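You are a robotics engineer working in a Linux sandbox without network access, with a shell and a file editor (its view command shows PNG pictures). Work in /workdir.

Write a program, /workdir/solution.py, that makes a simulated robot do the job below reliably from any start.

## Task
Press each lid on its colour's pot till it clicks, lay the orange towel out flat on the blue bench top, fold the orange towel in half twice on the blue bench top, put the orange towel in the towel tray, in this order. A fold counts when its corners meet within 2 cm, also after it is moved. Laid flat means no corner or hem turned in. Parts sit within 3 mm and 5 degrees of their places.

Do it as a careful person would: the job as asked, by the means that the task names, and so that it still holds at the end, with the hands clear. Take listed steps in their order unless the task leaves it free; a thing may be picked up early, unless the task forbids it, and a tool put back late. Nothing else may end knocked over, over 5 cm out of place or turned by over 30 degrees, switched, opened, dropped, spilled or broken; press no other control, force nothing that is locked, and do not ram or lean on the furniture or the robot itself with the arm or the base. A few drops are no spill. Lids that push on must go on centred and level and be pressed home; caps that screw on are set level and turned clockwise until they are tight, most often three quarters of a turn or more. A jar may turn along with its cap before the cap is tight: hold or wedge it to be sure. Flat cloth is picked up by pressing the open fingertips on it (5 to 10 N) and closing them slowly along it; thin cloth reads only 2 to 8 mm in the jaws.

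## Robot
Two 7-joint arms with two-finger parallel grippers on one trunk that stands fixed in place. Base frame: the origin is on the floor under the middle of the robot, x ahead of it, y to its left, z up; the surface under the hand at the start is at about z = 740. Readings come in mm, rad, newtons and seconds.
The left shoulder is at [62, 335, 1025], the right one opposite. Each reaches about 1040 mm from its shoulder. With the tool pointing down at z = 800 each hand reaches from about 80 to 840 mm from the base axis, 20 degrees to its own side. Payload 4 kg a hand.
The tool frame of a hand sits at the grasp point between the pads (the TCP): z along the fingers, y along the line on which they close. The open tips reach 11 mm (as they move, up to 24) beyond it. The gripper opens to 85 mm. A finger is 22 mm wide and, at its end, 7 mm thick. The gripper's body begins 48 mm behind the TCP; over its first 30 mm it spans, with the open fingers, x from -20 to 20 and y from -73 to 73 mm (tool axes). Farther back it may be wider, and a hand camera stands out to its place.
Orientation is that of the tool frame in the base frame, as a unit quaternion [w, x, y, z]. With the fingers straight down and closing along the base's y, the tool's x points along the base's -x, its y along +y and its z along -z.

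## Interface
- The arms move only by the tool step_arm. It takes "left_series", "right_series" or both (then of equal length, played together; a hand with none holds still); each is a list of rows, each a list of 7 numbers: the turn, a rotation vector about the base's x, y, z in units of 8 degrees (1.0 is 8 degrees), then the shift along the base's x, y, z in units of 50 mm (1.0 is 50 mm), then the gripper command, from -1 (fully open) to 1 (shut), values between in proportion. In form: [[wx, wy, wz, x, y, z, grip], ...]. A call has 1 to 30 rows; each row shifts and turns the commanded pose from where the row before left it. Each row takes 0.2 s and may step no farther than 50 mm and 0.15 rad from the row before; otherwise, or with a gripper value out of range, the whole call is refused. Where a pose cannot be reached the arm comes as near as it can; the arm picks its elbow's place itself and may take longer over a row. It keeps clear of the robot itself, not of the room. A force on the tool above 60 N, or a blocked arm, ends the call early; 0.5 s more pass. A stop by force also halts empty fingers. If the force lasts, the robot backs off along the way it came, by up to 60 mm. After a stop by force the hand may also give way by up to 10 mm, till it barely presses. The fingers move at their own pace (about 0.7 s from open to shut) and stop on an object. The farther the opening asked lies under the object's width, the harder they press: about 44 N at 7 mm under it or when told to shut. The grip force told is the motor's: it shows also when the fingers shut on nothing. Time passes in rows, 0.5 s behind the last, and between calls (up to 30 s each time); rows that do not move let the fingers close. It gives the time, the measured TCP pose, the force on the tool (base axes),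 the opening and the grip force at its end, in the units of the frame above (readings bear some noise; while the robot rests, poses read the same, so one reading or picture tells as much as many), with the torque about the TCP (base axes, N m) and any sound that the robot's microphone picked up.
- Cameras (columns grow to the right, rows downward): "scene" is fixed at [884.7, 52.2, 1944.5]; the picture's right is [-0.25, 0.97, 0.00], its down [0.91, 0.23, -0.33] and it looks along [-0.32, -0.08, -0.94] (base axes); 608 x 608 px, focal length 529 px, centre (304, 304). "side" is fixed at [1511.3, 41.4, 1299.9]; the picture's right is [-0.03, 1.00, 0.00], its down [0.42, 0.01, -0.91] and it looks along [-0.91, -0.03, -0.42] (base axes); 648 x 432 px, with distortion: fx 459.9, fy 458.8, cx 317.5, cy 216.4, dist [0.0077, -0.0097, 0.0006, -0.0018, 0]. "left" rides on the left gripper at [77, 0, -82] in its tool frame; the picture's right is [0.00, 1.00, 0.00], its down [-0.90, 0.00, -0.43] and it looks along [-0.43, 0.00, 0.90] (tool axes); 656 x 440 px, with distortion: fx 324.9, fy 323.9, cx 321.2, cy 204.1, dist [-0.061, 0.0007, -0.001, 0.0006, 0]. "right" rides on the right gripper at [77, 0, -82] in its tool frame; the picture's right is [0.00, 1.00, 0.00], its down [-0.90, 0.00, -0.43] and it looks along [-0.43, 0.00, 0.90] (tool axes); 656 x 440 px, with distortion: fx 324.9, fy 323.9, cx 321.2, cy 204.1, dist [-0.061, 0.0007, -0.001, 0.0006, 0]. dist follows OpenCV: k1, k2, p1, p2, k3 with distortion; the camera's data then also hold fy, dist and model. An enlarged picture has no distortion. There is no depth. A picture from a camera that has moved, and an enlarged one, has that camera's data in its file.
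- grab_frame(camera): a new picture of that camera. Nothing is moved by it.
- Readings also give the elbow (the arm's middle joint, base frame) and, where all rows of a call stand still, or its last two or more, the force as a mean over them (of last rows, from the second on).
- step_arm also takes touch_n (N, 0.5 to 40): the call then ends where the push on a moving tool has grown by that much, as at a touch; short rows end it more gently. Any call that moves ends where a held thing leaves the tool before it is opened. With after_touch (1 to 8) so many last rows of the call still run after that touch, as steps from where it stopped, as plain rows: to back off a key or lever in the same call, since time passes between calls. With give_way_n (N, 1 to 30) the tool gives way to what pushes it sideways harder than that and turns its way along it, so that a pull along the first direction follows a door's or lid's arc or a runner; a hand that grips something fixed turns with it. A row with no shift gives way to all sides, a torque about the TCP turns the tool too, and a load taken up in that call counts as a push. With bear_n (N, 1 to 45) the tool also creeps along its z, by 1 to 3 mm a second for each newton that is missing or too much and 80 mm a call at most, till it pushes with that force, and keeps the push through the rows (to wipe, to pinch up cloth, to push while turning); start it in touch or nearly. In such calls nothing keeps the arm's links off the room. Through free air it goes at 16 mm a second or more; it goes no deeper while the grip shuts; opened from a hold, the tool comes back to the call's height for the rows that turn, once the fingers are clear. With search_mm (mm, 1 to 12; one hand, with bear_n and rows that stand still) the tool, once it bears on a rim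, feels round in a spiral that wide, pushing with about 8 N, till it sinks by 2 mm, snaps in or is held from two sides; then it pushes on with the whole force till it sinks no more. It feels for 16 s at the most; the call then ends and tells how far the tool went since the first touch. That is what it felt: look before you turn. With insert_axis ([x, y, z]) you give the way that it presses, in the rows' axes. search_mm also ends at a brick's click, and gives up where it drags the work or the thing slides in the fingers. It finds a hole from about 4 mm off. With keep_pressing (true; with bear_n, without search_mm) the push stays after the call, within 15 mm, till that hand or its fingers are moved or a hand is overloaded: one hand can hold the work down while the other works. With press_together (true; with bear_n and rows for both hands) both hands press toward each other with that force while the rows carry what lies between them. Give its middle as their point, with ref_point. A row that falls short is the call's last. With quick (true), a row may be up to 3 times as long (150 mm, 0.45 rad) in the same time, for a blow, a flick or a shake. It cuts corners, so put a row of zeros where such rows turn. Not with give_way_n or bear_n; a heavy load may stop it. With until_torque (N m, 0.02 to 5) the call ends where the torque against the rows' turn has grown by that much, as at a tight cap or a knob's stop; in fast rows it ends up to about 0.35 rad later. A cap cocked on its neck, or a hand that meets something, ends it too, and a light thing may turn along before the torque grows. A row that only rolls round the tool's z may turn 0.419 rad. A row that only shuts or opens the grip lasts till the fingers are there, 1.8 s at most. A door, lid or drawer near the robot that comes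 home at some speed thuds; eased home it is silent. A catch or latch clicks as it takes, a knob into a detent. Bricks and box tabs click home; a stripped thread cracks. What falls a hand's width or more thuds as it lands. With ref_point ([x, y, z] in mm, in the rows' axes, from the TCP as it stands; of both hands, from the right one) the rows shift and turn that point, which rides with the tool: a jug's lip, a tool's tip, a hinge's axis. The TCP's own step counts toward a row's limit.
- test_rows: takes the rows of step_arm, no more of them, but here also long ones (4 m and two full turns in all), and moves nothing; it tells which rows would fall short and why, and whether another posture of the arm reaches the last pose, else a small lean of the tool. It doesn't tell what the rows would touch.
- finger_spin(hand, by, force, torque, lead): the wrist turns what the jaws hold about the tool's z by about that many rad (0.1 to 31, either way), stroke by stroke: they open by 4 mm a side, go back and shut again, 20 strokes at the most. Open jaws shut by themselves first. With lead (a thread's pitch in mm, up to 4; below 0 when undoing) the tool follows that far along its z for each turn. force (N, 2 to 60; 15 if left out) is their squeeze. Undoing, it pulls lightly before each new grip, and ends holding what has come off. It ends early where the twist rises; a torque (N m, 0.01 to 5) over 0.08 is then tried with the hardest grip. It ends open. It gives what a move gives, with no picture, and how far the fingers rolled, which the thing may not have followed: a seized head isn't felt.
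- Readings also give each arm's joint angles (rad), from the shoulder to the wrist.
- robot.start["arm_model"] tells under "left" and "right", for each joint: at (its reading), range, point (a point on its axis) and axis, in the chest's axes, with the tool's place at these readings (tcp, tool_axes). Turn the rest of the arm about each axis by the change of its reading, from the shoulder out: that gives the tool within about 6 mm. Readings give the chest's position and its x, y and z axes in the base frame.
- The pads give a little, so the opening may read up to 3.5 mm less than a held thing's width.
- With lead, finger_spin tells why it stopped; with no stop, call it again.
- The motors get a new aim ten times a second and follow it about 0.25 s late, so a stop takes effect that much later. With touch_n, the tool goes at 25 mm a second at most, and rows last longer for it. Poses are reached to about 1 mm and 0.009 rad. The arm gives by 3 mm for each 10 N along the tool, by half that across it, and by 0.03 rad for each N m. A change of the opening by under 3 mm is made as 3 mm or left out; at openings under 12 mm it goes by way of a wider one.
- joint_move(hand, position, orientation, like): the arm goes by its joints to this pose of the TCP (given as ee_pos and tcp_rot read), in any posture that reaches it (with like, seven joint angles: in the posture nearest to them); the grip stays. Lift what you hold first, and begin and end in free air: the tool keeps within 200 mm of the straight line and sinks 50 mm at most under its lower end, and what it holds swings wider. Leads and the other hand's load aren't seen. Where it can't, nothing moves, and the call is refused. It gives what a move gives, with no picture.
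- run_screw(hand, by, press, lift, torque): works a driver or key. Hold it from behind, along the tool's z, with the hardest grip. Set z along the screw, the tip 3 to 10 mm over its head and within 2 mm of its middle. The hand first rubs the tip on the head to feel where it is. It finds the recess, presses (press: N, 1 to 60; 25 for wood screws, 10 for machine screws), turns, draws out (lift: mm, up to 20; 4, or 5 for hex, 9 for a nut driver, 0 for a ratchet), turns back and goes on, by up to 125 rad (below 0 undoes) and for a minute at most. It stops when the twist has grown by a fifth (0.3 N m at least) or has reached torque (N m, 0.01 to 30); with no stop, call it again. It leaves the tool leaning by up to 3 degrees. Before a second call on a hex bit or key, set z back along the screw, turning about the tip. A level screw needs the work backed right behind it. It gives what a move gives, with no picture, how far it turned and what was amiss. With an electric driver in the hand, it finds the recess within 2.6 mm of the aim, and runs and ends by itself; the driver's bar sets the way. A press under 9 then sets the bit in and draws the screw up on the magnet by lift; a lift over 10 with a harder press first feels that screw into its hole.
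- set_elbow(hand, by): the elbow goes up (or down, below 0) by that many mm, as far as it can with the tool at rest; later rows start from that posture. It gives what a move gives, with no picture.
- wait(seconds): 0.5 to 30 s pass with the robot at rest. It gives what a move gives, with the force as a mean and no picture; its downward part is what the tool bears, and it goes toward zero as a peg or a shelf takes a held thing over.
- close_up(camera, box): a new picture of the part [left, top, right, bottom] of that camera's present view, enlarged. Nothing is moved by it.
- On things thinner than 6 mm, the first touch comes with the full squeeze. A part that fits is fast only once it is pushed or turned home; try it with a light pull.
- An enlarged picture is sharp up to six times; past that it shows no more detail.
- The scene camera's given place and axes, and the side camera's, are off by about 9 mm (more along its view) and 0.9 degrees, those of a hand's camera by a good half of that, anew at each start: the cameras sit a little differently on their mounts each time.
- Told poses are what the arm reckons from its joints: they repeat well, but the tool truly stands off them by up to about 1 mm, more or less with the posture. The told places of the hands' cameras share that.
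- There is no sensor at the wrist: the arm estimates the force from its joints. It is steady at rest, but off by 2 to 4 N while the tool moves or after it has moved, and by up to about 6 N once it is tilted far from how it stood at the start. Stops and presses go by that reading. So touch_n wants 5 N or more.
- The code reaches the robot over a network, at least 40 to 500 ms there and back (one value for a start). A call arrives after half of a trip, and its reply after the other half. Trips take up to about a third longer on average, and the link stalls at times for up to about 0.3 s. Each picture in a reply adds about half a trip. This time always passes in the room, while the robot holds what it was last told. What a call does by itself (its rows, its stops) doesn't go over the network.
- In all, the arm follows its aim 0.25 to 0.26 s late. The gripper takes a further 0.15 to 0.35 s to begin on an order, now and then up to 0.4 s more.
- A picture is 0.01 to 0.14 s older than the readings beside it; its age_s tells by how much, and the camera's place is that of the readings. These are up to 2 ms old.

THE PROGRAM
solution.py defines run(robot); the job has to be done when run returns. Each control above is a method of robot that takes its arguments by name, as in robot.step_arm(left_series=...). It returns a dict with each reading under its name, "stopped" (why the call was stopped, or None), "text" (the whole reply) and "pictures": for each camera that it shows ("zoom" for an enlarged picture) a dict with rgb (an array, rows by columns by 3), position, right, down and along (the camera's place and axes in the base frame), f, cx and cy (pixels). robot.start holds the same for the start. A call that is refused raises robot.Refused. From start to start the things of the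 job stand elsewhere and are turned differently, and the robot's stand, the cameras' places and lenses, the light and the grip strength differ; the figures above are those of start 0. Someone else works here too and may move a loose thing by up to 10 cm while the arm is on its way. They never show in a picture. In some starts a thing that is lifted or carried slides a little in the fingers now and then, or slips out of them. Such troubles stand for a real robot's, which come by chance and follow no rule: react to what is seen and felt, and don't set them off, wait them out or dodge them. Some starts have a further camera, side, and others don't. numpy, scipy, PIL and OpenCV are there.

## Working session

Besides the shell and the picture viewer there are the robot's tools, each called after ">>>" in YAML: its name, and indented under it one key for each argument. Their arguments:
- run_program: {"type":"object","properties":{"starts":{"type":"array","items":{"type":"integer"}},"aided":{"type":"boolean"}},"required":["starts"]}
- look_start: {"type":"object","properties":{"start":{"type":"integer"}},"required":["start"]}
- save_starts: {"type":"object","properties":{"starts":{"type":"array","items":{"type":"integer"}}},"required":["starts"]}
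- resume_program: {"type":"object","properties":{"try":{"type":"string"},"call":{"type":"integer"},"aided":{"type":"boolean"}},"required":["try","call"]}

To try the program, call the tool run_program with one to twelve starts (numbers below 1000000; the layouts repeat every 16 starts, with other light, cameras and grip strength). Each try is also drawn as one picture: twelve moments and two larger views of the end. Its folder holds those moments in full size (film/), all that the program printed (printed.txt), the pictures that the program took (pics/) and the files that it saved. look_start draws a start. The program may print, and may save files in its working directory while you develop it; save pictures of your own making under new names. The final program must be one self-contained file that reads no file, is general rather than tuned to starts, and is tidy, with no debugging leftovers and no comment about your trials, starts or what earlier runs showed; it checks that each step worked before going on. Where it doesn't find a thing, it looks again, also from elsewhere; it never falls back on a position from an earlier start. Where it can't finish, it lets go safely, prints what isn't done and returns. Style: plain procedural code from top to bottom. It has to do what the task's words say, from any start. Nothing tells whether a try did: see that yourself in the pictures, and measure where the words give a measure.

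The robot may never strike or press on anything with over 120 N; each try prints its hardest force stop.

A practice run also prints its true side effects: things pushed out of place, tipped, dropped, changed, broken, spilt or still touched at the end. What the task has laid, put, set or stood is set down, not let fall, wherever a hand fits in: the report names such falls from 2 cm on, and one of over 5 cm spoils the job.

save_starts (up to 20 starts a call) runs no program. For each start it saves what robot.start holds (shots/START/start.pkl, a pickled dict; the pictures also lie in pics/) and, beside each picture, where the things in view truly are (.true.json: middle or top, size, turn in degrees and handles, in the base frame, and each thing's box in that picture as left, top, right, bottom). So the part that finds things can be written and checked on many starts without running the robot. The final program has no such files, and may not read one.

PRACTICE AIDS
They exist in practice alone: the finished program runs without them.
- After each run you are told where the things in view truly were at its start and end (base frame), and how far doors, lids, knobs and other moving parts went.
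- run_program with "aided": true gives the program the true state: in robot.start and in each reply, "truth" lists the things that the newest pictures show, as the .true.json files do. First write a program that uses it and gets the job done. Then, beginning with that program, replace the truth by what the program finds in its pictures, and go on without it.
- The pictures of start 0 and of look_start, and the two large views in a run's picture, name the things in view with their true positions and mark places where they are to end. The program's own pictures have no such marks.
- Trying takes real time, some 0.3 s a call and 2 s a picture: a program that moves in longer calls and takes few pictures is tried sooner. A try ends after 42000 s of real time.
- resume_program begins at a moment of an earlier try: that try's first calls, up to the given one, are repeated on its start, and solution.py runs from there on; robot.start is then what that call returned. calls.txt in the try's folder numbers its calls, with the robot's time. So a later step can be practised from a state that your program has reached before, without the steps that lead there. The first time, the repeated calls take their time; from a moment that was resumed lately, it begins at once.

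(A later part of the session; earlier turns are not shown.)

```bash
cd /workdir; cat src/35_bench.py src/40_towelsight.py src/60_spread.py src/90_run.py
```

```text
# ---------------------------------------------------------------- the free strip of bench

TRAY_RIM, TRAY_HALF = BENCH + 35, np.array([150.0, 120.0])
RACK_HALF = np.array([152.0, 30.0])
PLAN_ORIGIN, PLAN_SHAPE = np.array([150, -650]), (900, 1400)


def disc_kernel(radius):
    return cv2.getStructuringElement(cv2.MORPH_ELLIPSE, (2 * radius + 1, 2 * radius + 1))


def look_down(hand, place, distance):
    """A view from straight above a place, its long side along x and the fingers out of the way."""
    park(OTHER[hand])
    target = place + [0, SIDE[hand] * distance / 10]
    return look(hand, target, BENCH, distance, -SIDE[hand] * 90 - bearing(hand, target))


def redrawn(view, z):
    """The level z of a view as seen from above at 1 mm a cell, rows along x and columns along y."""
    rows, columns = (size // 5 for size in PLAN_SHAPE)
    cells = np.stack(np.mgrid[:rows, :columns], -1) * 5 + 2 + PLAN_ORIGIN
    pixels = to_pixels(view, np.dstack([cells, np.full((rows, columns), z)])).reshape(rows, columns, 2)
    return cv2.remap(view["rgb"], cv2.resize(pixels.astype(np.float32), PLAN_SHAPE[::-1]), None, cv2.INTER_LINEAR)


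def largest_outline(mask, least_area):
    """The places round the largest patch of a redrawn view."""
    return max(outlines(mask, least_area), key=cv2.contourArea, default=np.zeros((0, 2)))[:, ::-1] + 1.0 * PLAN_ORIGIN


def box_round(points):
    """Centre, long axis (pointing ahead) and sizes of the smallest rectangle round some points."""
    centre, sizes, angle = cv2.minAreaRect(points.astype(np.float32))
    return np.array(centre), heading(wrap(angle + 90 * (sizes[0] < sizes[1]), 180)), np.sort(sizes)[::-1]


def tones(rgb):
    """How much bluer and how much lighter than the bench each cell is."""
    red, green, blue = np.moveaxis(np.log(rgb + 0.02), -1, 0)
    lit = rgb.max(-1) > 0.2
    bench = lit & (np.abs(blue - red - np.percentile((blue - red)[lit], 75)) < 0.08)
    return blue - red - np.median((blue - red)[bench]), green - np.median(green[bench])


def find_tray(spots):
    """Looks down on these spots till it has the white tray squarely below the camera."""
    for distance in (520, 440):
        for spot in spots:
            for _ in range(3):
                blueness, lightness = tones(redrawn(look_down("left", spot, distance), TRAY_RIM))
                white = (np.abs(blueness + 0.39) < 0.31) & (lightness > np.maximum(-0.05, 0.2 + blueness))
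                outline = largest_outline(cv2.morphologyEx(white.astype(np.uint8), cv2.MORPH_OPEN, disc_kernel(1)), 15000)
                if len(outline) == 0:
                    break
                centre, along, sizes = box_round(outline)
                note('tray', np.round(centre), round(angle_of(along)), np.round(sizes))  #dev
                if length(centre - spot) < 100 and np.abs(sizes - 2 * TRAY_HALF).max() < 14:
                    state["tray"] = (centre, along, TRAY_HALF)
                    return
                spot = centre
    raise Trouble("the tray was not found")


def find_near_edge():
    """Where the blue of the bench begins, coming from the robot."""
    for back in (60, 140, 0):
        spot = np.array([state["rack"][0][0] - back, state["middle"]])
        blueness, lightness = tones(redrawn(look_down("left", spot, 480), BENCH))
        column = int(spot[1] - PLAN_ORIGIN[1])
        blue = ((np.abs(blueness) < 0.14) & (lightness > -0.5))[:, column - 150:column + 50].mean(1) > 0.6
        first = np.argmax(np.convolve(blue, np.ones(12), "valid") == 12)
        if 0 < first < state["rack"][0][0] - RACK_HALF[0] - PLAN_ORIGIN[0] + 10:
            return float(PLAN_ORIGIN[0] + first)
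    raise Trouble("the bench's edge was not found")


def tray_spots():
    return [state["rack"][0] + offset for offset in ((70, 660), (70, 900), (300, 660), (70, 420), (300, 900))]


def find_free_strip():
    """Finds the strip between the pots' rack and the tray, and the bench's near edge."""
    pots = np.array(list(state["pots"].values()))
    state["rack"] = (pots.mean(0), np.linalg.svd(pots - pots.mean(0))[2][0], RACK_HALF)
    find_tray(tray_spots())
    bounds = [centre[1] + way * (half @ np.abs(along[::-1]))
              for (centre, along, half), way in ((state["rack"], 1), (state["tray"], -1))]
    state["middle"] = np.mean(bounds)
    state["near"] = find_near_edge()
    note('strip', state['near'], np.round(bounds))  #dev


def strip_place(depth, aside=0.0):
    """A place on the free strip, that far in from the near edge."""
    return np.array([state["near"] + depth, state["middle"] + aside])


def outside(box, place):
    """How far a place is outside the rack or the tray; below 0 inside."""
    centre, along, half_sizes = state[box]
    beyond = np.abs([(place - centre) @ along, (place - centre) @ left_of(along)]) - half_sizes
    return length(np.maximum(beyond, 0)) + min(beyond.max(), 0)


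def room_at(place):
    """How far a place is from the rack, the tray's walls and the near edge."""
    return min(place[0] - state["near"] + 12, outside("rack", place), abs(outside("tray", place) + 3) - 3)


# ---------------------------------------------------------------- seeing the towel

TOWEL_LENGTH, TOWEL_WIDTH = 426.0, 294.0


def plan_of(view, z=BENCH + 2):
    """Where a view shows orange, where cloth (stripes included) and where bare ground, and the towel's outline."""
    rgb = redrawn(view, z)
    hsv = cv2.cvtColor(rgb, cv2.COLOR_RGB2HSV)
    orange = tinted(hsv, 19, 10, 0.45)
    if orange.any():
        hue, saturation, brightness = np.median(hsv[orange], axis=0)
        orange = tinted(hsv, hue, 7, max(0.45, 0.68 * saturation)) & (hsv[..., 2] > 0.33 * brightness)
    orange = cv2.morphologyEx(orange.astype(np.uint8), cv2.MORPH_OPEN, disc_kernel(2))
    cloth = cv2.morphologyEx(orange, cv2.MORPH_CLOSE, disc_kernel(9))
    cloth = cv2.morphologyEx(cloth, cv2.MORPH_OPEN, disc_kernel(3))
    return {"orange": orange, "cloth": cloth, "bare": (cloth == 0) & (hsv[..., 2] > 0.25),
            "rgb": rgb,  #dev
            "outline": largest_outline(cloth, 2500)}


def share(plan, layer, places):
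    """The part of some places at which a layer of the plan is set."""
    rows, columns = np.round(np.reshape(places, (-1, 2)) - PLAN_ORIGIN).astype(int).T
    return plan[layer][rows.clip(0, PLAN_SHAPE[0] - 1), columns.clip(0, PLAN_SHAPE[1] - 1)].mean()


def patch(origin, first, first_steps, second, second_steps):
    return [origin + a * first + b * second for a in first_steps for b in second_steps]


def evenly_spaced(outline):
    closed = np.vstack([outline, outline[:1]])
    closed[1:-1] = (closed[:-2] + closed[1:-1] + closed[2:]) / 3
    run = np.append(0, np.cumsum(np.linalg.norm(np.diff(closed, axis=0), axis=1)))
    return np.column_stack([np.interp(np.arange(0, run[-1]), run, closed[:, axis]) for axis in (0, 1)])


def fit_line(points):
    """A point on the line, its direction from the first point to the last, and the scatter about it."""
    middle = points.mean(0)
    along, across = np.linalg.svd(points - middle, full_matrices=False)[2]
    return middle, along * np.sign(along @ (points[-1] - points[0])), np.std(points @ across)


def crossing(start, first, end, second):
    """Where the line from `start` along `first` meets that from `end` along `second`."""
    return start + first * np.linalg.solve(np.column_stack([first, -second]), end - start)[0]


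def stripe_mismatch(plan, start, hem, side):
    """Near 0 where the cloth is plain along that hem and then shows one stripe running with it."""
    profile = np.array([share(plan, "orange", patch(start, hem, range(7, 45, 2), side, [way])) for way in range(60)])
    stripe = 18 + np.argmin(profile[18:56])
    return profile[stripe] + 1 - profile[5:stripe - 10].mean()


def corners_of(plan):
    """The points that stick out of the towel's outline, those most like a corner of its own first.

    Each has its tip, the directions of its hem and side, and a flaw: under 1 for a corner that is square,
    has straight edges, lies clear on the bench and shows the first stripe along its hem.
    """
    if len(plan["outline"]) == 0:
        return []
    points = evenly_spaced(plan["outline"])
    before, after = np.roll(points, 28, 0), np.roll(points, -28, 0)
    bulge = np.linalg.norm(points - (before + after) / 2, axis=1)
    corners = []
    for index in np.argsort(-bulge):
        if bulge[index] < 9:
            break
        nearby = np.take(bulge, range(index - 20, index + 21), mode="wrap")
        if bulge[index] < nearby.max() or not share(plan, "cloth", (before[index] + after[index]) / 2):
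            continue
        (start, first, wobble), (end, second, waver) = (
            fit_line(np.take(points, index + way * np.arange(7, 52), 0, mode="wrap")) for way in (1, -1))
        skew = abs(np.degrees(np.arccos(np.clip(first @ second, -1, 1))) - 90)
        tip = points[index]
        if skew < 40:
            tip = crossing(start, first, end, second)
        mismatch, hem, side = min(((stripe_mismatch(plan, tip, hem, side), hem, side)
                                   for hem, side in ((first, second), (second, first))), key=lambda fit: fit[0])
        around = patch(tip, hem, range(0, 41, 8), side, [-8]) + patch(tip, side, range(0, 41, 8), hem, [-8])
        flaws = [skew / 20, max(wobble, waver) / 2.2, length(tip - points[index]) / 9, mismatch / 0.5,
                 (1 - share(plan, "bare", around)) / 0.4, 1.5 * (tip[0] < state["near"] + 6)]
        corners.append({"tip": tip if length(tip - points[index]) < 9 else points[index], "hem": hem, "side": side,
                        "inward": unit(hem + side), "flaw": max(flaws), "woven": max(flaws) < 1.3})
        corners[-1]['flaws'] = np.round(flaws, 2)  #dev
    return sorted(corners, key=lambda corner: corner["flaw"])


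def hem_end(plan, corner):
    """Follows a hem from its corner along the outline; gives its other end, or None if too little of it is bare."""
    points = evenly_spaced(plan["outline"])
    start = np.argmin(np.linalg.norm(points - corner["tip"], axis=1))
    track = max((np.take(points, start + way * np.arange(350), 0, mode="wrap") for way in (1, -1)),
                key=lambda track: (track[40] - track[0]) @ corner["hem"])
    for end in range(60, 330):
        back = unit(track[end - 55] - track[end])
        if unit(track[end] - track[end + 12]) @ back < np.cos(np.radians(40)):
            break
    sense = np.sign(left_of(corner["hem"]) @ corner["side"])
    stretches = [(track[way], unit(track[way + 50] - track[way])) for way in range(20, end - 80, 20)]
    striped = [stripe_mismatch(plan, place, hem, sense * left_of(hem)) < 0.5 for place, hem in stretches]
    tip, side = track[end + 4], -sense * left_of(back)
    if not 215 < length(tip - corner["tip"]) < TOWEL_WIDTH + 14 or np.mean(striped) < 0.8:
        return None
    return {"tip": tip, "hem": back, "side": side, "inward": unit(back + side), "flaw": 2.0, "woven": True}


def bare_hems(plan):
    """The hems that lie open to the hands, the best first, each as its clean corner and its other end."""
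    corners = corners_of(plan)
    hems = []
    for corner in corners:
        end = hem_end(plan, corner) if corner["flaw"] < 1.2 else None
        if end:
            match = [other for other in corners if length(other["tip"] - end["tip"]) < 16 and other["flaw"] < 1]
            hems.append((corner, match[0] if match and match[0]["hem"] @ end["hem"] > 0.8 else end))
    return sorted(hems, key=lambda hem: 20 * (hem[0]["flaw"] + hem[1]["flaw"]) - length(hem[0]["tip"] - hem[1]["tip"]))


def shape_of(plan):
    """The four-sided figure that the towel's edges make.

    It has a centre, a long axis, sizes and corners; `gaps` tells how far the cloth stays short of each corner,
    `ends` how much the lengths of facing edges differ, and `stray` how crooked the worst edge is.
    """
    points = evenly_spaced(plan["outline"])
    centre, along, sizes = box_round(points)
    edges = []
    for outward, half in zip((along, left_of(along), -along, -left_of(along)), np.tile(sizes / 2, 2)):
        ahead, aside = (points - centre) @ outward, (points - centre) @ left_of(outward)
        abreast = np.abs(aside) < 0.7 * (sizes.sum() / 2 - half)
        on_edge = abreast & (ahead > min(half / 2, ahead[abreast].max() - 10))
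        edges.append(fit_line(points[on_edge][np.argsort(aside[on_edge])]))
    corners = np.array([crossing(*edge[:2], *following[:2]) for edge, following in zip(edges, edges[1:] + edges[:1])])
    lengths = np.linalg.norm(corners - np.roll(corners, -1, 0), axis=1).reshape(2, 2)
    shape = {"centre": corners.mean(0), "along": unit(corners[0] - corners[1] + corners[3] - corners[2]),
             "sizes": lengths.mean(0), "ends": np.ptp(lengths, axis=0), "corners": corners,
             "gaps": np.linalg.norm(points - corners[:, None], axis=2).min(1), "stray": max(edge[2] for edge in edges)}
    note('shape', np.round(shape['centre']), round(angle_of(shape['along'])), *[np.round(shape[k], 1) for k in ('sizes', 'ends', 'gaps', 'stray')])  #dev
    return shape


def on_stripe(plan, place, across):
    """The place moved along `across` onto the middle of the stripe beside it."""
    ways = np.arange(-20, 21)
    pale = [1.001 - share(plan, "orange", patch(place, across, [way], left_of(across), range(-10, 11, 2)))
            for way in ways]
    return place + across * np.average(ways, weights=pale)


def edge_near(plan, place, inward):
    """The place moved along `inward` onto the edge of the cloth beside it."""
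    ways = np.arange(-32, 33)
    covered = sum(share(plan, "cloth", patch(place, inward, [way], left_of(inward), range(-12, 13, 2))) for way in ways)
    return place + inward * (ways[-1] + 1 - covered)


def undisturbed(plan, hands):
    """Whether these hands' cameras see the towel where the plan has it."""
    roomy = {"cloth": cv2.dilate(plan["cloth"], disc_kernel(12))}
    seen = [plan_of(snap(hand), BENCH + 4)["outline"] for hand in hands]
    note('undisturbed', [round(share(roomy, 'cloth', o), 3) if len(o) else None for o in seen])  #dev
    return all(len(outline) and share(roomy, "cloth", outline) > 0.9 for outline in seen)


def overview(distance=520.0, expected=None):
    """A plan of the whole towel, wherever it lies."""
    spots = [strip_place(*spot) for spot in ((230, 0), (230, 200), (230, -200), (430, 0), (230, 400), (230, -400))]
    for spot in spots if expected is None else [expected] + spots:
        for _ in range(3):
            plan = plan_of(look_down("left" if spot[1] > -120 else "right", spot, distance))
            if len(plan["outline"]) == 0:
                break
            seen = (plan["outline"].min(0) + plan["outline"].max(0)) / 2
            if abs(seen[1] - spot[1]) < 35 and abs(seen[0] - spot[0]) < 120:
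                break
            spot = seen
        if len(plan["outline"]):
            report('overview')  #dev
            return plan
    raise Trouble("the towel was not found")


# ---------------------------------------------------------------- laying it out flat

HEM_SPAN = TOWEL_WIDTH - 2 * SIDE_INSET   # between two holds on the corners of a hem
HEM_DROP = TOWEL_LENGTH - HEM_INSET - 8   # how far the towel hangs down from them
CLEAN = 0.8                               # the most flaw that a corner may have to be trusted as one of the towel's own


def hand_for(corner):
    """The hand that, holding this corner, has the hem hanging on the robot's side of its fingers."""
    return "left" if left_of(corner["hem"]) @ corner["side"] > 0 else "right"


def can_pinch(hand, corner):
    try:
        pressing_poses({hand: corner_grip(corner)}, PINCH_OPENING)
    except Lost:
        return False
    return True


def take_hold(plan, stacked, skip):
    """Pinches the towel at its best corner after `skip` of them; gives the hand, and whether that corner is clean."""
    corners = [corner for corner in corners_of(plan) if corner_grip(corner)]
    for corner in (corners[skip:] + corners[:skip])[:4]:
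        fitting = hand_for(corner) if corner["woven"] else "left" if corner["inward"][1] < 0 else "right"
        hand = fitting if can_pinch(fitting, corner) else OTHER[fitting]
        park(OTHER[hand])
        taken = take_corner(hand, corner, first_opening=PINCH_OPENING if corner["woven"] and not stacked else NIP_OPENING)
        if taken:
            return hand, taken["flaw"] < CLEAN and hand_for(taken) == hand
    raise Lost


def trail_out(hand):
    """Hangs the towel from a hand and trails it out on the bench; gives the corners at its end, the best first."""
    side = SIDE[hand]
    rise = leant_out(hand, shifted(aim[hand], [0, 0, max(0.0, 930 - aim[hand][2])]))
    carry({hand: rise}, {hand: holding(hand, strip_place(210, -side * 140), 530, (0, -side))}, {"rows": 3})
    carry({hand: holding(hand, strip_place(210, side * 120), 270, (0, -side))},
          {hand: holding(hand, strip_place(210, side * 225), 150, (0, -side))}, step=30)
    expected = strip_place(210, -side * 60)
    plan = plan_of(look(OTHER[hand], expected, BENCH, 400, side * 90 - bearing(OTHER[hand], expected)))
    trailing = [corner for corner in corners_of(plan)
                if length(corner["tip"] - fingertips(hand)[:2]) > 215 and side * corner["inward"][1] > -0.2]
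    note('trailing', [(np.round(c['tip']), c['flaws']) for c in trailing])  #dev
    return sorted(trailing, key=lambda corner: 40 * np.clip(corner["flaw"], 1, 2) + side * corner["tip"][1])


def leave_lying(hand):
    """Lowers a hold to the bench and lets go, without disturbing the rest of the towel."""
    park(OTHER[hand])
    place = np.clip(fingertips(hand)[:2], strip_place(0, -160), strip_place(600, 160))
    move({hand: holding(hand, place, 15, (0, -SIDE[hand]))}, step=30)
    let_go([hand])


def lay_as_triangle(keeper):
    """Lays the towel down from two opposite ends and lets go of one; the corners between point to the robot."""
    free, side = OTHER[keeper], SIDE[keeper]
    span = np.clip(held_line()[1] - 10, 240, 320)
    carry(both_holding(strip_place(200), 280, span), both_holding(strip_place(150), 390, span))
    span = tauten(strip_place(150), 390, 390)
    carry(both_holding(strip_place(20), 330, span), {"rows": 2}, step=25)
    side_view()  #dev
    aside = next((side * way for way in range(-20, 90, 10)
                  if room_at(strip_place(360, side * (way - span / 2))) > 60), side * 90)
    carry(both_holding(strip_place(125), 215, span), both_holding(strip_place(320, aside), 72, span),
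          both_holding(strip_place(360, aside), 68, span), step=26)
    carry({free: holding(free, strip_place(360, aside - side * (span / 2 - 15)), 20, (0, side))}, step=20)
    let_go([free])
    raise_elbow(keeper)


def take_other_end_of_hem(keeper):
    """Looks for the corner whose hem runs to the hand that holds the triangle, and pinches it with the other."""
    free, held = OTHER[keeper], fingertips(keeper)[:2]
    corners = corners_of(plan_of(look(free, held - [200, SIDE[keeper] * 150], BENCH, 380)))
    note('peaks', keeper, np.round(held), [(np.round(c['tip']), round(float(c['flaw']), 1), round(c['hem'] @ unit(held - c['tip']), 2), round(length(held - c['tip']))) for c in corners])  #dev
    for corner in corners:
        to_keeper = held - corner["tip"]
        if corner["woven"] and corner["hem"] @ unit(to_keeper) > 0.88 and 155 < length(to_keeper) < TOWEL_WIDTH + 5:
            return take_corner(free, corner) is not None
    return False


def take_hem_by_triangle(plan, stacked, skip):
    """Tries to get hold of both ends of a hem of the crumpled towel; where it cannot, it leaves cleaner corners bare."""
    keeper, trusted = take_hold(plan, stacked, skip)
    trailing = trail_out(keeper)
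    trusted = trusted and thickness(keeper) < 3.5
    note('keeper', keeper, trusted, thickness(keeper), [round(float(c['flaw']), 1) for c in trailing])  #dev
    if trusted or all(corner["flaw"] >= CLEAN for corner in trailing):
        if any(take_corner(OTHER[keeper], corner, deep=trusted) for corner in trailing[:2]):
            lay_as_triangle(keeper)
            if take_other_end_of_hem(keeper):
                return True
    leave_lying(keeper)
    return False


def take_bare_hem(ends):
    """Pinches both ends of a hem at once; tells whether it has them."""
    left, right = sorted(ends, key=lambda end: -end["tip"][1] - 0.15 * SIDE[hand_for(end)] * TOWEL_WIDTH / 2)
    return pinch({"left": corner_grip(left), "right": corner_grip(right)}, 24)


def lay_from_hem():
    """Lays the towel down toward the robot, till the held hem is past the bench's edge and can fall open there."""
    span = np.clip(held_line()[1], 200, HEM_SPAN - 8)
    hoist(strip_place(300), HEM_DROP + 45, span, 90)
    span = tauten(strip_place(300), HEM_DROP + 45, HEM_SPAN)
    path = laying_path(strip_place(-24), heading(180), HEM_DROP)
    carry(both_holding(path[0][0], HEM_DROP + 30, span), both_holding(*path[0], span), {"rows": 2}, step=25)
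    side_view()  #dev
    beyond = strip_place(max(-50, 212 - state["near"]))
    carry(*[both_holding(*station, span) for station in path[1:-1]], both_holding(beyond, 12, span), step=24)
    report('laid')  #dev
    let_go(HANDS)


def hangs_over_edge(outline):
    """Whether the towel lies open across the bench's near edge."""
    at_edge = outline[outline[:, 0] < state["near"] + 22]
    far_end = outline[outline[:, 0] > outline[:, 0].max() - 70]
    return len(at_edge) > 0 and np.ptp(at_edge[:, 1]) > 200 and np.ptp(far_end[:, 1]) > 250


def front():
    """How far in from the near edge the hands can work on a hem."""
    return max(28, 315 - state["near"])


def draw_in(plan):
    """Presses the shut fingertips on the towel's far end and slides it till all of it is on the bench."""
    shape = shape_of(plan)
    far = shape["corners"][np.argsort(shape["corners"][:, 0])[2:]]
    across = unit(far[0] - far[1]) * np.sign(far[0][1] - far[1][1])
    start, goal = far.mean(0) + 75 * left_of(across), strip_place(front() + TOWEL_LENGTH - 75)

    def pressing(part):
        way = unit(across + part * (heading(90) - across))
        return {hand: level_pose(hand, start + part * (goal - start) + SIDE[hand] * 122 * way, -2, 180, 0) for hand in HANDS}

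    touch_down(pressing(0), 12)
    move({"rows": 2}, *[{hand: shifted(at, [0, 0, 2]) for hand, at in pressing(part).items()}
                        for part in np.linspace(0.1, 1, 10)], step=16, bear_n=7)
    withdraw(HANDS)


def lies_flat(shape):
    """Whether the towel shows its full size, straight edges and all four corners."""
    full_size = np.all(shape["sizes"] > [TOWEL_LENGTH - 6, TOWEL_WIDTH - 15])
    return full_size and shape["ends"].max() < 14 and shape["gaps"].max() < 9 and shape["stray"] < 2.5


def nearly_flat(shape):
    return np.all(shape["sizes"] > [TOWEL_LENGTH - 70, TOWEL_WIDTH - 14]) and shape["stray"] < 4.2


def smooth_corners(shape):
    """Wipes out the corners that are curled or turned in, and the near hem if that is folded back."""
    along, folded_back = shape["along"], TOWEL_LENGTH - shape["sizes"][0]
    for end in (-1, 1):
        strokes = {}
        for corner, gap in zip(shape["corners"], shape["gaps"]):
            side = np.sign((corner - shape["centre"]) @ left_of(along))
            hand, outward = "left" if side > 0 else "right", unit(end * along + side * left_of(along))
            if end * (corner - shape["centre"]) @ along < 0:
                continue
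            if end < 0 and folded_back > 12:
                strokes[hand] = (corner + (folded_back + 26) * along - side * 30 * left_of(along), -along)
            elif gap > 6:
                strokes[hand] = (corner - max(70, 2 * gap + 26) * outward, outward)
        note('strokes', end, list(strokes))  #dev
        if strokes:
            for hand in set(HANDS) - set(strokes):
                park(hand)
            smooth_out(strokes, 14)


def spread_towel(stacked):
    """Lays the towel out flat, choosing each move by how it lies; gives its plan.

    `stacked` tells that it may still be folded, so that what looks like a corner is several of them.
    """
    draws = wipes = hem_grasps = losses = 0
    while True:
        plan = overview()
        shape = shape_of(plan)
        if lies_flat(shape):
            return plan
        stacked = stacked and not nearly_flat(shape)
        hems = [hem for hem in bare_hems(plan) if all(corner_grip(end) for end in hem)]
        try:
            if hangs_over_edge(plan["outline"]) and draws < 2 and not stacked:
                note('ACTION draw')  #dev
                draws += 1
                draw_in(plan)
            elif nearly_flat(shape) and wipes < 1:
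                note('ACTION smooth')  #dev
                wipes += 1
                smooth_corners(shape)
            elif state["reply"]["time"] > state["deadline"]:
                raise Trouble("the towel could not be laid out flat in time")
            else:
                note('ACTION', hem_grasps, [[(np.round(c['tip']), round(float(c['flaw']), 1)) for c in hem] for hem in hems])  #dev
                if hems and hem_grasps < 3 and not stacked:
                    hem_grasps += 1
                    held = take_bare_hem(hems[-1 if nearly_flat(shape) else 0])
                else:
                    hem_grasps = 0
                    held = take_hem_by_triangle(plan, stacked, losses % 3)
                stacked, losses = False, 0
                if held:
                    lay_from_hem()
                    draws = wipes = 0
        except Lost:
            note('LOST', __import__('traceback').format_exc().split('File')[-2:])  #dev
            losses += 1
            put_down()


def run(robot):
    robot = Trace(robot); globals()['note'] = robot.note  #dev
    take_over(robot)
    steps = [(cap_pots, "pressing all lids on"), (see_to_towel, "spreading and folding the towel and putting it in the tray")]
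    try:
        while steps:
            steps[0][0]()
            del steps[0]
        print("The lids are on, and the towel lies folded in the tray.")
    except Trouble as trouble:
        print(f"Stopped, as {trouble}. Not done:", "; ".join(words for _, words in steps))
    for hand in HANDS:
        park(hand)


def side_view():  #dev
    if 'side' in state["robot"].start["pictures"]: state["robot"].grab_frame(camera="side")  #dev
def report(tag):  #dev
    for t in state['reply'].get('truth', []):  #dev
        if t['name'] == 'orange towel':  #dev
            o = np.array(t['own_corners']); d = lambda i, j: round(length(o[i] - o[j]))  #dev
            note('REPORT', tag, 'hems', d(0, 1), d(3, 2), 'sides', d(0, 3), d(1, 2), 'diag', d(0, 2), d(1, 3), 'top', t['top_z'], 'open', t['lies_open'], np.round(o - [0, 0, 740]).astype(int).tolist())  #dev
```

```bash
cd /workdir; cat dev/common.py dev/exp26.py dev/exp27.py dev/exp28.py dev/expA.py; cat build.py; cat dev/zs.py
```

```text
def truth(name):
    for t in state['reply'].get('truth',[]):
        if t['name']==name: return t
def own(): return np.array(truth('orange towel')['own_corners'])
def dev_zone():
    import os,json,glob
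    n=int(os.getcwd().split('start')[-1]); state['n']=n; T={}
    for f in sorted(glob.glob(f'/workdir/shots/{n%16}/pics/*.true.json')):
        d=json.load(open(f)); T.update({t['name']:t for t in (d if isinstance(d,list) else d['things'])})
    b=T['blue bench top']['top']; t=T['tray']; a=np.radians(t['yaw'])
    edge=t['top'][1]-120*abs(np.sin(a))-150*abs(np.cos(a))
    state['near']=b[0]-359; state['middle']=(edge+b[1]-270)/2; state['T']=T; state['rack']=(np.array([state['near']+199,b[1]-300]),heading(0),np.array([152,30]))
    state['tray']=(np.array(t['top'][:2]),heading(wrap(t['yaw']+90,180)),np.array([150,120])); state['twist']={h:180 for h in HANDS}; state['deadline']=1e9
def dev_start(robot,resume=False):
    import pickle
    robot = Trace(robot); globals()['note'] = robot.note
    if resume:
        state.update(robot=robot,reply=robot.start,told='')
        for h in HANDS:
            aim[h]=pose((0,0),0,bearing(h,reading(h,'ee_pos'))+180,0 if thickness(h)<12 else thickness(h)); adopt_measured_pose(h)
    else: take_over(robot)
    dev_zone(); M=pickle.load(open('/workdir/dev/mounts.pkl','rb'))
    if state['n'] in M: mount.update(M[state['n']])
    else: survey()
def rel(tag,mid=None,line=None):
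    if mid is None: mid,_,line=held_line()
    o=own(); a=heading(line); note('REL',tag,[(round((p[:2]-mid)@a),round((p[:2]-mid)@left_of(a)),round(p[2]-740)) for p in o],'most',round(max(length(p-q) for p in o for q in o)),'flat',round(max(length((p-q)[:2]) for p in o for q in o)),'top',truth('orange towel')['top_z'],[(thickness(h),float(reading(h,'grasp_force')),float(reading(h,'ft_force')[2])) for h in HANDS])
def pics():
    for h in HANDS: state['robot'].grab_frame(camera=h)
    side_view()
def slant_pose(hand,target,distance,extra,turn=0):
    out=bearing(hand,target)+turn; at=pose((0,0),0,out+180,OPEN,(23+extra)*heading(out))
    at[:3]=target-tool_axes(at)@(CAMERA_PLACE+distance*SIGHT_LINE); return at
def zoom(hand,target,half=55):
    v=snap(hand); c=to_pixels(v,target)[0]; c=np.clip(c,[half*1.5,half],[655-half*1.5,439-half])
    state['robot'].close_up(camera=hand,box=[int(c[0]-half*1.5),int(c[1]-half),int(c[0]+half*1.5),int(c[1]+half)])
def moved(tag,o0):
    note('MOVED',tag,np.round(own()-o0).astype(int).tolist(),'top',truth('orange towel')['top_z'],[(thickness(h),float(reading(h,'grasp_force'))) for h in HANDS],np.round(fingertips('right'),1))
def side_zoom(target,half=45):
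    if 'side' not in state['cams']: return
    p=state['cams']['side']; d=np.array(target)-p['position']; z=d@np.array(p['along'])
    c=np.array([p['cx']+p['f']*(d@np.array(p['right']))/z,p['cy']+p['f']*(d@np.array(p['down']))/z])
    state['robot'].close_up(camera='side',box=[int(c[0]-half*1.5),int(c[1]-half),int(c[0]+half*1.5),int(c[1]+half)])
def cams(robot):
    state['cams']={}
    for c in ('side','scene'):
        try: state['cams'][c]=state['robot'].grab_frame(camera=c)['pictures'][c]
        except state['robot'].Refused: pass
def lg(tag):
    o=own(); f=fingertips('right')
    note('LG',tag,'tips',np.round(f-[0,0,740]).astype(int).tolist(),np.round(fingertips('left')-[0,0,740]).astype(int).tolist(),'c0,c3,c2,c1',[np.round(o[i]-[0,0,740]).astype(int).tolist() for i in (0,3,2,1)],'most',round(max(length(p-q) for p in o for q in o)),'top',truth('orange towel')['top_z']-740,[(thickness(h),float(reading(h,'grasp_force'))) for h in HANDS],'Fx',reading('right','ft_force')[0])
def sweep_pose(hand,pin,inward,yaw,w,base):
    lean=min(8,np.degrees(np.arctan(2.5/(w+7))))
    at=tips_pose(pin-w/2*inward,-2,yaw,w,base+lean*inward)
    return shifted(at,[0,0,-11*(np.sin(np.radians(length(at[3:5])))-np.sin(np.radians(length(base))))])
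def run(robot):
    dev_start(robot,True); state['near']=321.; state['middle']=-86.5; cams(robot); lg('start')
    inward=heading(90); line=heading(0); OP=42
    C=np.array([362.,-236.]); K=np.array([568.,-234.]); far=60.
    G={'right':(C+14*line+31*inward,inward,180,np.zeros(2)),'left':(K+20*inward-19*line,heading(170),260,12*heading(-100))}
    P=lambda w:{h:sweep_pose(h,g[0],g[1],g[2],w,g[3]) for h,g in G.items()}
    touch_down(P(OP),10); lg('down')
    dz={h:aim[h][2]-P(OP)[h][2] for h in HANDS}
    move({'rows':2},*[{h:shifted(at,[0,0,dz[h]]) for h,at in P(w).items()} for w in np.linspace(OP,0,9)[1:]],bear_n=8); lg('shut')
    ease_up({'right':(C,inward,line),'left':(K,line,-line)}); lg('eased')
    zoom('left',fingertips('left'),70)
    r0,l0=fingertips('right')[:2],fingertips('left')[:2]
    r1,l1=np.array([r0[0],far-31]),np.array([l0[0]-6,far-20]); y0=aim['left'][5]
    def leg(t):
        h=min(min(t,1-t)*232+10,118)
        s=np.clip((t-0.1)/0.8,0,1)
        places={'right':r0+t*(r1-r0),'left':l0+t*(l1-l0)-[24*np.sin(np.pi*s)**0.7,0]}
        def pf(hand,lean):
            if hand=='right': return holding(hand,places[hand],h,line,lean)
            for tilt in range(0,60,2):
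                at=tips_pose(places[hand],h,y0-170*s,0,lean+tilt*heading(bearing(hand,places[hand])))
                if within_reach(hand,at): break
            return at
        return kept_apart(places,pf)
    for part in ((.1,.2,.3,.46,.54),(.7,.8),(.9,),(1,)):
        ok=move(*[leg(t) for t in part],step=20); lg(f'flip {part[-1]} {ok}'); side_zoom([470,-40,790],45)
    note('leans',np.round(aim['right'][3:5]),np.round(aim['left'][3:5]))
    outs={'right':inward,'left':line}; held=dict(aim)
    def rel_(steps): move(*[{h:shifted(held[h],[*(way*outs[h]),rise],op) for h in HANDS} for way,rise,op in steps])
    rel_(((5,0,10),(10,1,20),(15,2,30),(15.5,2,30))); lg('opened'); zoom('right',fingertips('right'),110)
    rel_(((22,2,30),(30,3,30))); lg('swept'); zoom('right',fingertips('right'),110)
    rel_(((38,3,30),(46,3,30),(54,3,30))); lg('swept'); zoom('right',fingertips('right'),110)
    rel_(((58,20,30),(58,60,30))); lg('released'); pics()
    shape_of(overview(380,np.array([465.,-10]))); lg('end')
def lg(tag):
    o=own(); f=fingertips('right')
    note('LG',tag,'tips',np.round(f-[0,0,740]).astype(int).tolist(),np.round(fingertips('left')-[0,0,740]).astype(int).tolist(),'c0,c3,c2,c1',[np.round(o[i]-[0,0,740]).astype(int).tolist() for i in (0,3,2,1)],'most',round(max(length(p-q) for p in o for q in o)),'top',truth('orange towel')['top_z']-740,[(thickness(h),float(reading(h,'grasp_force'))) for h in HANDS],'Fx',reading('right','ft_force')[0])
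def sweep_pose(hand,pin,inward,yaw,w,base):
    lean=min(8,np.degrees(np.arctan(2.5/(w+7))))
    at=tips_pose(pin-w/2*inward,-2,yaw,w,base+lean*inward)
    return shifted(at,[0,0,-11*(np.sin(np.radians(length(at[3:5])))-np.sin(np.radians(length(base))))])
def run(robot):
    dev_start(robot,True); state['near']=321.; state['middle']=-86.5; cams(robot); lg('start')
    inward=heading(90); line=heading(0); OP=42
    C=np.array([362.,-236.]); K=np.array([568.,-234.]); far=60.
    G={'right':(C+14*line+31*inward,inward,180,np.zeros(2)),'left':(K+20*inward-19*line,heading(170),260,12*heading(-100))}
    P=lambda w:{h:sweep_pose(h,g[0],g[1],g[2],w,g[3]) for h,g in G.items()}
    touch_down(P(OP),10); lg('down')
    dz={h:aim[h][2]-P(OP)[h][2] for h in HANDS}
    move({'rows':2},*[{h:shifted(at,[0,0,dz[h]]) for h,at in P(w).items()} for w in np.linspace(OP,0,9)[1:]],bear_n=8); lg('shut')
    ease_up({'right':(C,inward,line),'left':(K,line,-line)}); lg('eased')
    r0,l0=fingertips('right')[:2],fingertips('left')[:2]
    r1,l1=np.array([r0[0],far-29]),np.array([l0[0]-6,far-20]); y0=aim['left'][5]
    def leg(t):
        h=min(min(t,1-t)*232+10,118)
        s=np.clip((t-0.1)/0.8,0,1)
        places={'right':r0+t*(r1-r0),'left':l0+t*(l1-l0)-[24*np.sin(np.pi*s)**0.7,0]}
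        def pf(hand,lean):
            if hand=='right': return holding(hand,places[hand],h,line,lean)
            for tilt in range(0,60,2):
                at=tips_pose(places[hand],h,y0-170*s,0,lean+tilt*heading(bearing(hand,places[hand])))
                if within_reach(hand,at): break
            return at
        return kept_apart(places,pf)
    move(*[leg(t) for t in (.1,.2,.3,.46,.54,.7,.8,.9,1)],step=20); lg('flip')
    outs={'right':inward,'left':line}; held=dict(aim)
    def rel_(steps): move(*[{h:shifted(held[h],[*(way*outs[h]),rise],op) for h in HANDS} for way,rise,op in steps])
    rel_(((5,0,10),(10,0,20),(15,0,30),(24,0,30),(33,-1,30),(42,-2,30),(48,-2,30))); lg('swept')
    low=aim['right']; rel_(((48,25,30),)); lg('up')
    move({'left':shifted(aim['left'],[0,20,60])})
    def press(tag,force,rows,dy=0):
        move({'right':shifted(low,[0,dy,1])},step=12); move({'rows':rows,'right':aim['right']},bear_n=force); lg(tag)
        move({'right':shifted(low,[0,dy,25])},step=12); lg(tag+' up')
    press('10N 1s',10,4); press('10N 5s',10,25); press('25N',25,4,-5)
    zoom('right',fingertips('right'),110)
    plan=overview(400,np.array([465.,-10]))
    globals()['neatly_folded']=lambda *a:True
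    globals()['report']=lg
    try: put_in_tray(plan)
    except Lost: note('LOST')
    lg('end')
def lg(tag):
    o=own(); f=fingertips('right')
    note('LG',tag,'tips',np.round(f-[0,0,740]).astype(int).tolist(),np.round(fingertips('left')-[0,0,740]).astype(int).tolist(),'c0,c3,c2,c1',[np.round(o[i]-[0,0,740]).astype(int).tolist() for i in (0,3,2,1)],'most',round(max(length(p-q) for p in o for q in o)),'top',truth('orange towel')['top_z']-740,[(thickness(h),float(reading(h,'grasp_force'))) for h in HANDS],'Fx',reading('right','ft_force')[0],'leans',np.round(aim['right'][3:5]),np.round(aim['left'][3:5]))
def report(tag):
    if truth('orange towel'): lg(tag)
    if tag in('eased','before press','after press','laid'): state['robot'].grab_frame(camera='right')
    if tag in('eased','station','hanging','after press'): side_zoom(fingertips('right')*[1,1,.5]+[60,0,370],30+(fingertips('right')[2]-740)/5)
def run(robot):
    dev_start(robot,True); state['near']=321.; state['middle']=-86.5; cams(robot)
    globals()['neatly_folded']=lambda *a:True
    plan=plan_of(snap('left'))
    try:
        plan=fold_again(plan); note('STAGE fold2'); put_in_tray(plan); note('STAGE tray')
    except Lost: note('LOST')
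TOWEL_TIME = 170
def run(robot):
    robot = Trace(robot); globals()['note'] = robot.note
    take_over(robot); raise_elbow('right'); note('elbow',reading('right','elbow')); state['inject'] = 1.8
    for step in (cap_pots, see_to_towel):
        try: step(); print('done', step.__name__)
        except Trouble as t: print('TROUBLE', t); park('right')
    for hand in HANDS: park(hand)
"""build.py [final] [runfile]: joins src/*.py into solution.py"""
import sys,glob,re
final='final' in sys.argv
alt=[a for a in sys.argv[1:] if a.endswith('.py')]
files=sorted(glob.glob('/workdir/src/[0-9]*.py'))
text=''.join(open(f).read() for f in files)+''.join('\n\n'+open(f).read() for f in alt)
if final: text=''.join(l for l in text.splitlines(True) if not l.rstrip().endswith('#dev'))
else: text=text.replace('import cv2\n',"import sys; sys.path.insert(0,'/workdir/dev')\nfrom tracer import Trace\nnote=lambda *a:None\nimport cv2\n",1)
open('/workdir/solution.py','w').write(text)
compile(text,'solution.py','exec'); print(len(text.splitlines()),'lines')
"""zs.py RUN pattern cols width: sheet of a try's pictures"""
import sys,glob,cv2,numpy as np
fs=sorted(glob.glob(f'/workdir/runs/{sys.argv[1]}/pics/*{sys.argv[2]}*.png')); cols=int(sys.argv[3]); W=int(sys.argv[4])
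if len(sys.argv)>5: fs=eval('fs['+sys.argv[5]+']')
ims=[]
for f in fs:
    im=cv2.imread(f); H=int(W*0.67); im=cv2.resize(im,(W,H),interpolation=cv2.INTER_AREA); cv2.putText(im,f.split('/')[-1],(4,16),0,.5,(0,255,255),2); ims.append(im)
while len(ims)%cols: ims.append(ims[0]*0)
cv2.imwrite('/workdir/v/a.png',np.vstack([np.hstack(ims[i:i+cols]) for i in range(0,len(ims),cols)])); print(len(fs))
```

```bash
cd /workdir; grep "## " runs/067_start105/trace.txt | cut -c1-260 | head -24; echo; grep "## LG" runs/064_start105/trace.txt | cut -c1-220 | head -14; cat src/20_seeing.py
```

```text
## shape [464. -88.] -90 [292.1 208. ] [3.4 0.2] [1.5 0.2 3.  6.5] 1.3
## undisturbed [np.float64(1.0), np.float64(0.979)]
## LG down tips [375, -227, 1] [565, -211, 5] c0,c3,c2,c1 [[364, -238, 1], [362, -230, 3], [361, 62, 3], [362, 56, 1]] most 300 top 12.0 [(38.5, 0.0), (47.9, 0.2)] Fx -0.2 leans [0. 3.] [ -6. -15.]
## LG shut tips [376, -205, 2] [550, -212, 4] c0,c3,c2,c1 [[367, -208, 1], [364, -208, 6], [361, 56, 3], [362, 52, 1]] most 264 top 21.0 [(4.3, 4.6), (7.9, 15.9)] Fx -0.6 leans [0. 8.] [ -6. -15.]
## slack [('right', 7.9, 15.7)]
## pinched left [ 547. -208.] w 2.5 g 32.2 lean 16 twist -80
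## pinched right [ 375. -204.] w 7.2 g 22.2 lean 8 twist -180
## LG eased tips [375, -204, 11] [546, -210, 11] c0,c3,c2,c1 [[367, -206, 9], [364, -207, 15], [362, 57, 3], [363, 53, 1]] most 264 top 27.0 [(2.5, 32.2), (7.2, 22.2)] Fx -0.9 leans [-0.  8.] [ -6. -15.]
## LG hanging tips [374, -219, 284] [546, -227, 284] c0,c3,c2,c1 [[367, -221, 280], [362, -221, 284], [393, -224, 18], [396, -227, 18]] most 268 top 304.0 [(2.5, 31.4), (7.2, 21.3)] Fx 0.8 leans [24. -1.] [ 11. -14.]
## LG station tips [375, -95, 240] [546, -101, 237] c0,c3,c2,c1 [[367, -97, 237], [363, -97, 241], [401, -135, 1], [402, -138, 2]] most 246 top 256.0 [(2.5, 31.4), (7.2, 21.4)] Fx 0.7 leans [12. -1.] [0. 0.]
## LG station tips [374, -45, 219] [546, -52, 218] c0,c3,c2,c1 [[367, -47, 216], [363, -47, 221], [403, -115, 1], [403, -118, 3]] most 234 top 235.0 [(2.5, 32.1), (7.2, 21.5)] Fx 1.1 leans [12. -1.] [0. 0.]
## LG station tips [375, 49, 120] [545, 42, 118] c0,c3,c2,c1 [[367, 47, 118], [363, 47, 122], [403, -113, 1], [404, -116, 2]] most 207 top 137.0 [(2.5, 31.5), (7.2, 21.3)] Fx 0.8 leans [12. -1.] [-0. -0.]
## LG station tips [374, 41, 121] [546, 34, 118] c0,c3,c2,c1 [[367, 39, 118], [363, 39, 123], [403, -113, 1], [404, -116, 2]] most 201 top 138.0 [(2.5, 31.4), (7.2, 22.4)] Fx -0.3 leans [12. -0.] [-0.  0.]
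## LG station tips [375, -24, 57] [546, -30, 57] c0,c3,c2,c1 [[368, -26, 55], [364, -26, 59], [403, -114, 1], [405, -117, 2]] most 115 top 75.0 [(2.5, 31.9), (7.2, 22.1)] Fx -1.8 leans [12. -1.] [-0. -0.]
## LG station tips [374, -68, 12] [546, -76, 10] c0,c3,c2,c1 [[367, -70, 9], [363, -70, 14], [401, -123, 1], [403, -126, 2]] most 70 top 29.0 [(2.5, 31.3), (7.2, 21.5)] Fx -0.1 leans [12. -0.] [0. 0.]
## LG laid tips [374, -68, 12] [546, -76, 10] c0,c3,c2,c1 [[367, -70, 9], [363, -70, 14], [401, -123, 1], [403, -126, 2]] most 70 top 29.0 [(2.5, 31.3), (7.2, 21.5)] Fx -0.1 leans [12. -0.] [0. 0.]
## LG released tips [375, -87, 53] [582, -76, 68] c0,c3,c2,c1 [[365, -93, 1], [361, -88, 5], [401, -125, 1], [404, -129, 2]] most 59 top 22.0 [(30.2, 0.1), (40.3, 0.1)] Fx -0.8 leans [12. -0.] [0. 0.]
## LG before press tips [375, -87, 53] [582, -76, 68] c0,c3,c2,c1 [[365, -93, 1], [361, -88, 5], [401, -125, 1], [404, -129, 2]] most 59 top 22.0 [(30.2, 0.1), (40.3, 0.1)] Fx -0.8 leans [12. -0.] [0. 0.]
## LG pressed tips [374, -105, 16] [582, -76, 68] c0,c3,c2,c1 [[366, -94, 1], [361, -89, 4], [401, -125, 1], [404, -129, 2]] most 59 top 22.0 [(30.2, 0.1), (40.3, 0.1)] Fx -0.4 leans [12. -0.] [0. 0.]
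## LG after press tips [375, -104, 54] [582, -76, 68] c0,c3,c2,c1 [[365, -94, 1], [361, -89, 4], [401, -125, 1], [404, -129, 2]] most 59 top 22.0 [(30.2, 0.1), (40.3, 0.0)] Fx 0.6 leans [12. -0.] [0. 0.]
## LG overview tips [392, -554, 248] [460, 42, 286] c0,c3,c2,c1 [[365, -94, 1], [361, -89, 4], [401, -125, 1], [404, -129, 2]] most 59 top 22.0 [(85.3, 0.0), (85.3, 0.2)] Fx -1.6 leans [0. 0.] [  0. -23.]
## STAGE fold2
## tray [592. 329.] -5 [301. 240.]
## shape [478. -33.] 10 [230.  149.9] [ 3.2 32.5] [ 0.4 13.9 19.2  4.6] 8.8

## LG start tips [391, -556, 249] [460, -9, 313] c0,c3,c2,c1 [[364, -238, 1], [362, -230, 3], [361, 62, 3], [362, 56, 1]] most 300 top 12.0 [(85.3, 0.1), (85.0, 0.1)] Fx -0.6
## LG down tips [376, -226, 2] [570, -217, 3] c0,c3,c2,c1 [[364, -237, 1], [362, -230, 3], [361, 62, 3], [362, 56, 1]] most 299 top 12.0 [(42.5, 0.1), (42.5, 0.3)] Fx -0.3
## LG shut tips [377, -206, 2] [552, -216, 3] c0,c3,c2,c1 [[367, -207, 1], [365, -209, 5], [362, 59, 3], [363, 54, 1]] most 268 top 17.0 [(3.2, 6.4), (7.6, 24.6)] Fx 1.5
## LG eased tips [376, -205, 12] [548, -215, 10] c0,c3,c2,c1 [[366, -207, 10], [363, -208, 15], [362, 60, 3], [363, 55, 1]] most 268 top 27.0 [(2.5, 32.2), (7.6, 23.4)] Fx 1.8
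## LG flip tips [376, 30, 12] [542, 39, 10] c0,c3,c2,c1 [[366, 27, 10], [362, 27, 13], [364, 69, 3], [364, 65, 1]] most 43 top 32.0 [(2.5, 31.7), (7.6, 24.3)] Fx 0.2
## LG swept tips [376, 79, 11] [590, 39, 8] c0,c3,c2,c1 [[365, 68, 9], [359, 69, 8], [365, 74, 3], [366, 69, 1]] most 10 top 21.0 [(30.2, 0.1), (29.5, 0.0)] Fx 0.2
## LG up tips [376, 78, 38] [590, 39, 36] c0,c3,c2,c1 [[364, 60, 19], [361, 60, 18], [365, 74, 3], [366, 69, 1]] most 21 top 21.0 [(30.2, 0.1), (29.5, 0.1)] Fx -0.7
## LG 10N 1s tips [380, 80, 6] [590, 58, 96] c0,c3,c2,c1 [[368, 62, 2], [363, 71, 2], [368, 74, 1], [368, 70, 0]] most 12 top 22.0 [(30.2, 0.1), (30.2, 1.9)] Fx -1.8
## LG 10N 1s up tips [376, 77, 30] [590, 58, 96] c0,c3,c2,c1 [[365, 59, 15], [361, 64, 16], [366, 74, 3], [366, 69, 1]] most 19 top 22.0 [(30.2, 0.0), (29.5, 0.1)] Fx -0.3
## LG 10N 5s tips [380, 80, 6] [590, 58, 96] c0,c3,c2,c1 [[368, 62, 2], [363, 71, 2], [369, 75, 1], [369, 70, 0]] most 13 top 22.0 [(30.2, 0.1), (30.2, 2.6)] Fx -3.4
## LG 10N 5s up tips [376, 76, 30] [590, 58, 96] c0,c3,c2,c1 [[365, 59, 15], [361, 64, 16], [366, 74, 3], [367, 69, 1]] most 19 top 22.0 [(30.2, 0.1), (29.5, 0.1)] Fx -1.1
## LG 25N tips [383, 74, 4] [590, 58, 96] c0,c3,c2,c1 [[371, 66, 2], [366, 73, 2], [372, 77, 1], [372, 73, 0]] most 11 top 23.0 [(30.2, 0.1), (31.7, 4.4)] Fx -3.0
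## LG 25N up tips [375, 73, 25] [590, 58, 96] c0,c3,c2,c1 [[368, 66, 15], [365, 71, 16], [370, 81, 3], [370, 77, 1]] most 19 top 21.0 [(30.2, 0.0), (29.5, 0.1)] Fx 0.6
## LG overview tips [392, -555, 249] [464, 68, 285] c0,c3,c2,c1 [[368, 66, 15], [365, 71, 16], [370, 81, 3], [370, 77, 1]] most 19 top 21.0 [(85.0, 0.1), (85.3, 0.1)] Fx -0.1


# ---------------------------------------------------------------- seeing

def view_pose(hand, target, distance, turn=0.0):
    """The pose whose camera looks at a point from that distance, as steeply as the arm's reach lets it."""
    outward = bearing(hand, target)
    for extra in range(0, 60, 3):
        lean = 23 * heading(outward + turn) + extra * heading(outward)
        at = pose((0, 0), 0, outward + 180 + turn, OPEN, lean)
        at[:3] = target - tool_axes(at) @ (CAMERA_PLACE + distance * SIGHT_LINE)
        if within_reach(hand, at):
            break
    return at


def snap(hand):
    """A picture from the hand's camera, with the camera's place and axes put right."""
    move({hand: aim[hand]})
    picture = state["robot"].grab_frame(camera=hand)["pictures"][hand]
    tool = measured_axes(hand)
    told_axes = np.column_stack([picture["right"], picture["down"], picture["along"]])
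    smooth = cv2.GaussianBlur(picture["rgb"], (0, 0), 0.8).astype(np.float32) / 255
    return {
        "hand": hand, "tool": tool, "rgb": smooth, "hsv": cv2.cvtColor(smooth, cv2.COLOR_RGB2HSV),
        "place": np.array(picture["position"]) + tool @ mount[hand][:3],
        "axes": Rotation.from_rotvec(tool @ mount[hand][3:]).as_matrix() @ told_axes,
        "lens": np.array([[picture["f"], 0, picture["cx"]],
                          [0, picture.get("fy", picture["f"]), picture["cy"]], [0, 0, 1]], float),
        "distortion": np.array(picture.get("dist", np.zeros(5)), float)}


def look(hand, place, z, distance, turn=0.0):
    travel(hand, view_pose(hand, np.array([place[0], place[1], z]), distance, turn))
    return snap(hand)


def on_level(view, pixels, z):
    """Where the rays through these pixels meet the level z."""
    flat = cv2.undistortPoints(np.reshape(pixels, (-1, 1, 2)).astype(float), view["lens"], view["distortion"])
    rays = np.column_stack([flat[:, 0], np.ones(len(flat))]) @ view["axes"].T
    return view["place"][:2] + rays[:, :2] * (z - view["place"][2]) / np.minimum(rays[:, 2:], -0.05)


def to_pixels(view, points):
    local = (np.reshape(points, (-1, 3)) - view["place"]) @ view["axes"]
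    flat = local[:, :2] / np.maximum(local[:, 2:], 1.0)
    square = np.minimum((flat ** 2).sum(1, keepdims=True), 3.0)
    k1, k2, p1, p2, k3 = view["distortion"]
    bent = flat * (1 + square * (k1 + square * (k2 + square * k3)) + 2 * flat @ [[p2], [p1]]) + square * [p2, p1]
    return bent * np.diag(view["lens"])[:2] + view["lens"][:2, 2]


def sample(view, image, points):
    """The values of an image of this view at some points of the room."""
    columns, rows = np.round(to_pixels(view, points)).astype(int).T
    return image[rows.clip(0, image.shape[0] - 1), columns.clip(0, image.shape[1] - 1)]


def outlines(mask, least_area):
    found = cv2.findContours(mask.astype(np.uint8), cv2.RETR_EXTERNAL, cv2.CHAIN_APPROX_NONE)[0]
    return [outline[:, 0] for outline in found if cv2.contourArea(outline) > least_area]


def tinted(hsv, hue, spread, least_saturation):
    return (np.abs(wrap(hsv[..., 0] - hue)) < spread) & (hsv[..., 1] > least_saturation) & (hsv[..., 2] > 0.1)


def fit_circle(points):
    """Centre, radius and scatter of the circle through some points."""
    middle = points.mean(0)
    offsets = points - middle
    terms = np.column_stack([2 * offsets, np.ones(len(points))])
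    centre = middle + np.linalg.lstsq(terms, (offsets ** 2).sum(1), rcond=None)[0][:2]
    radii = np.linalg.norm(points - centre, axis=1)
    return centre, radii.mean(), radii.std()
```

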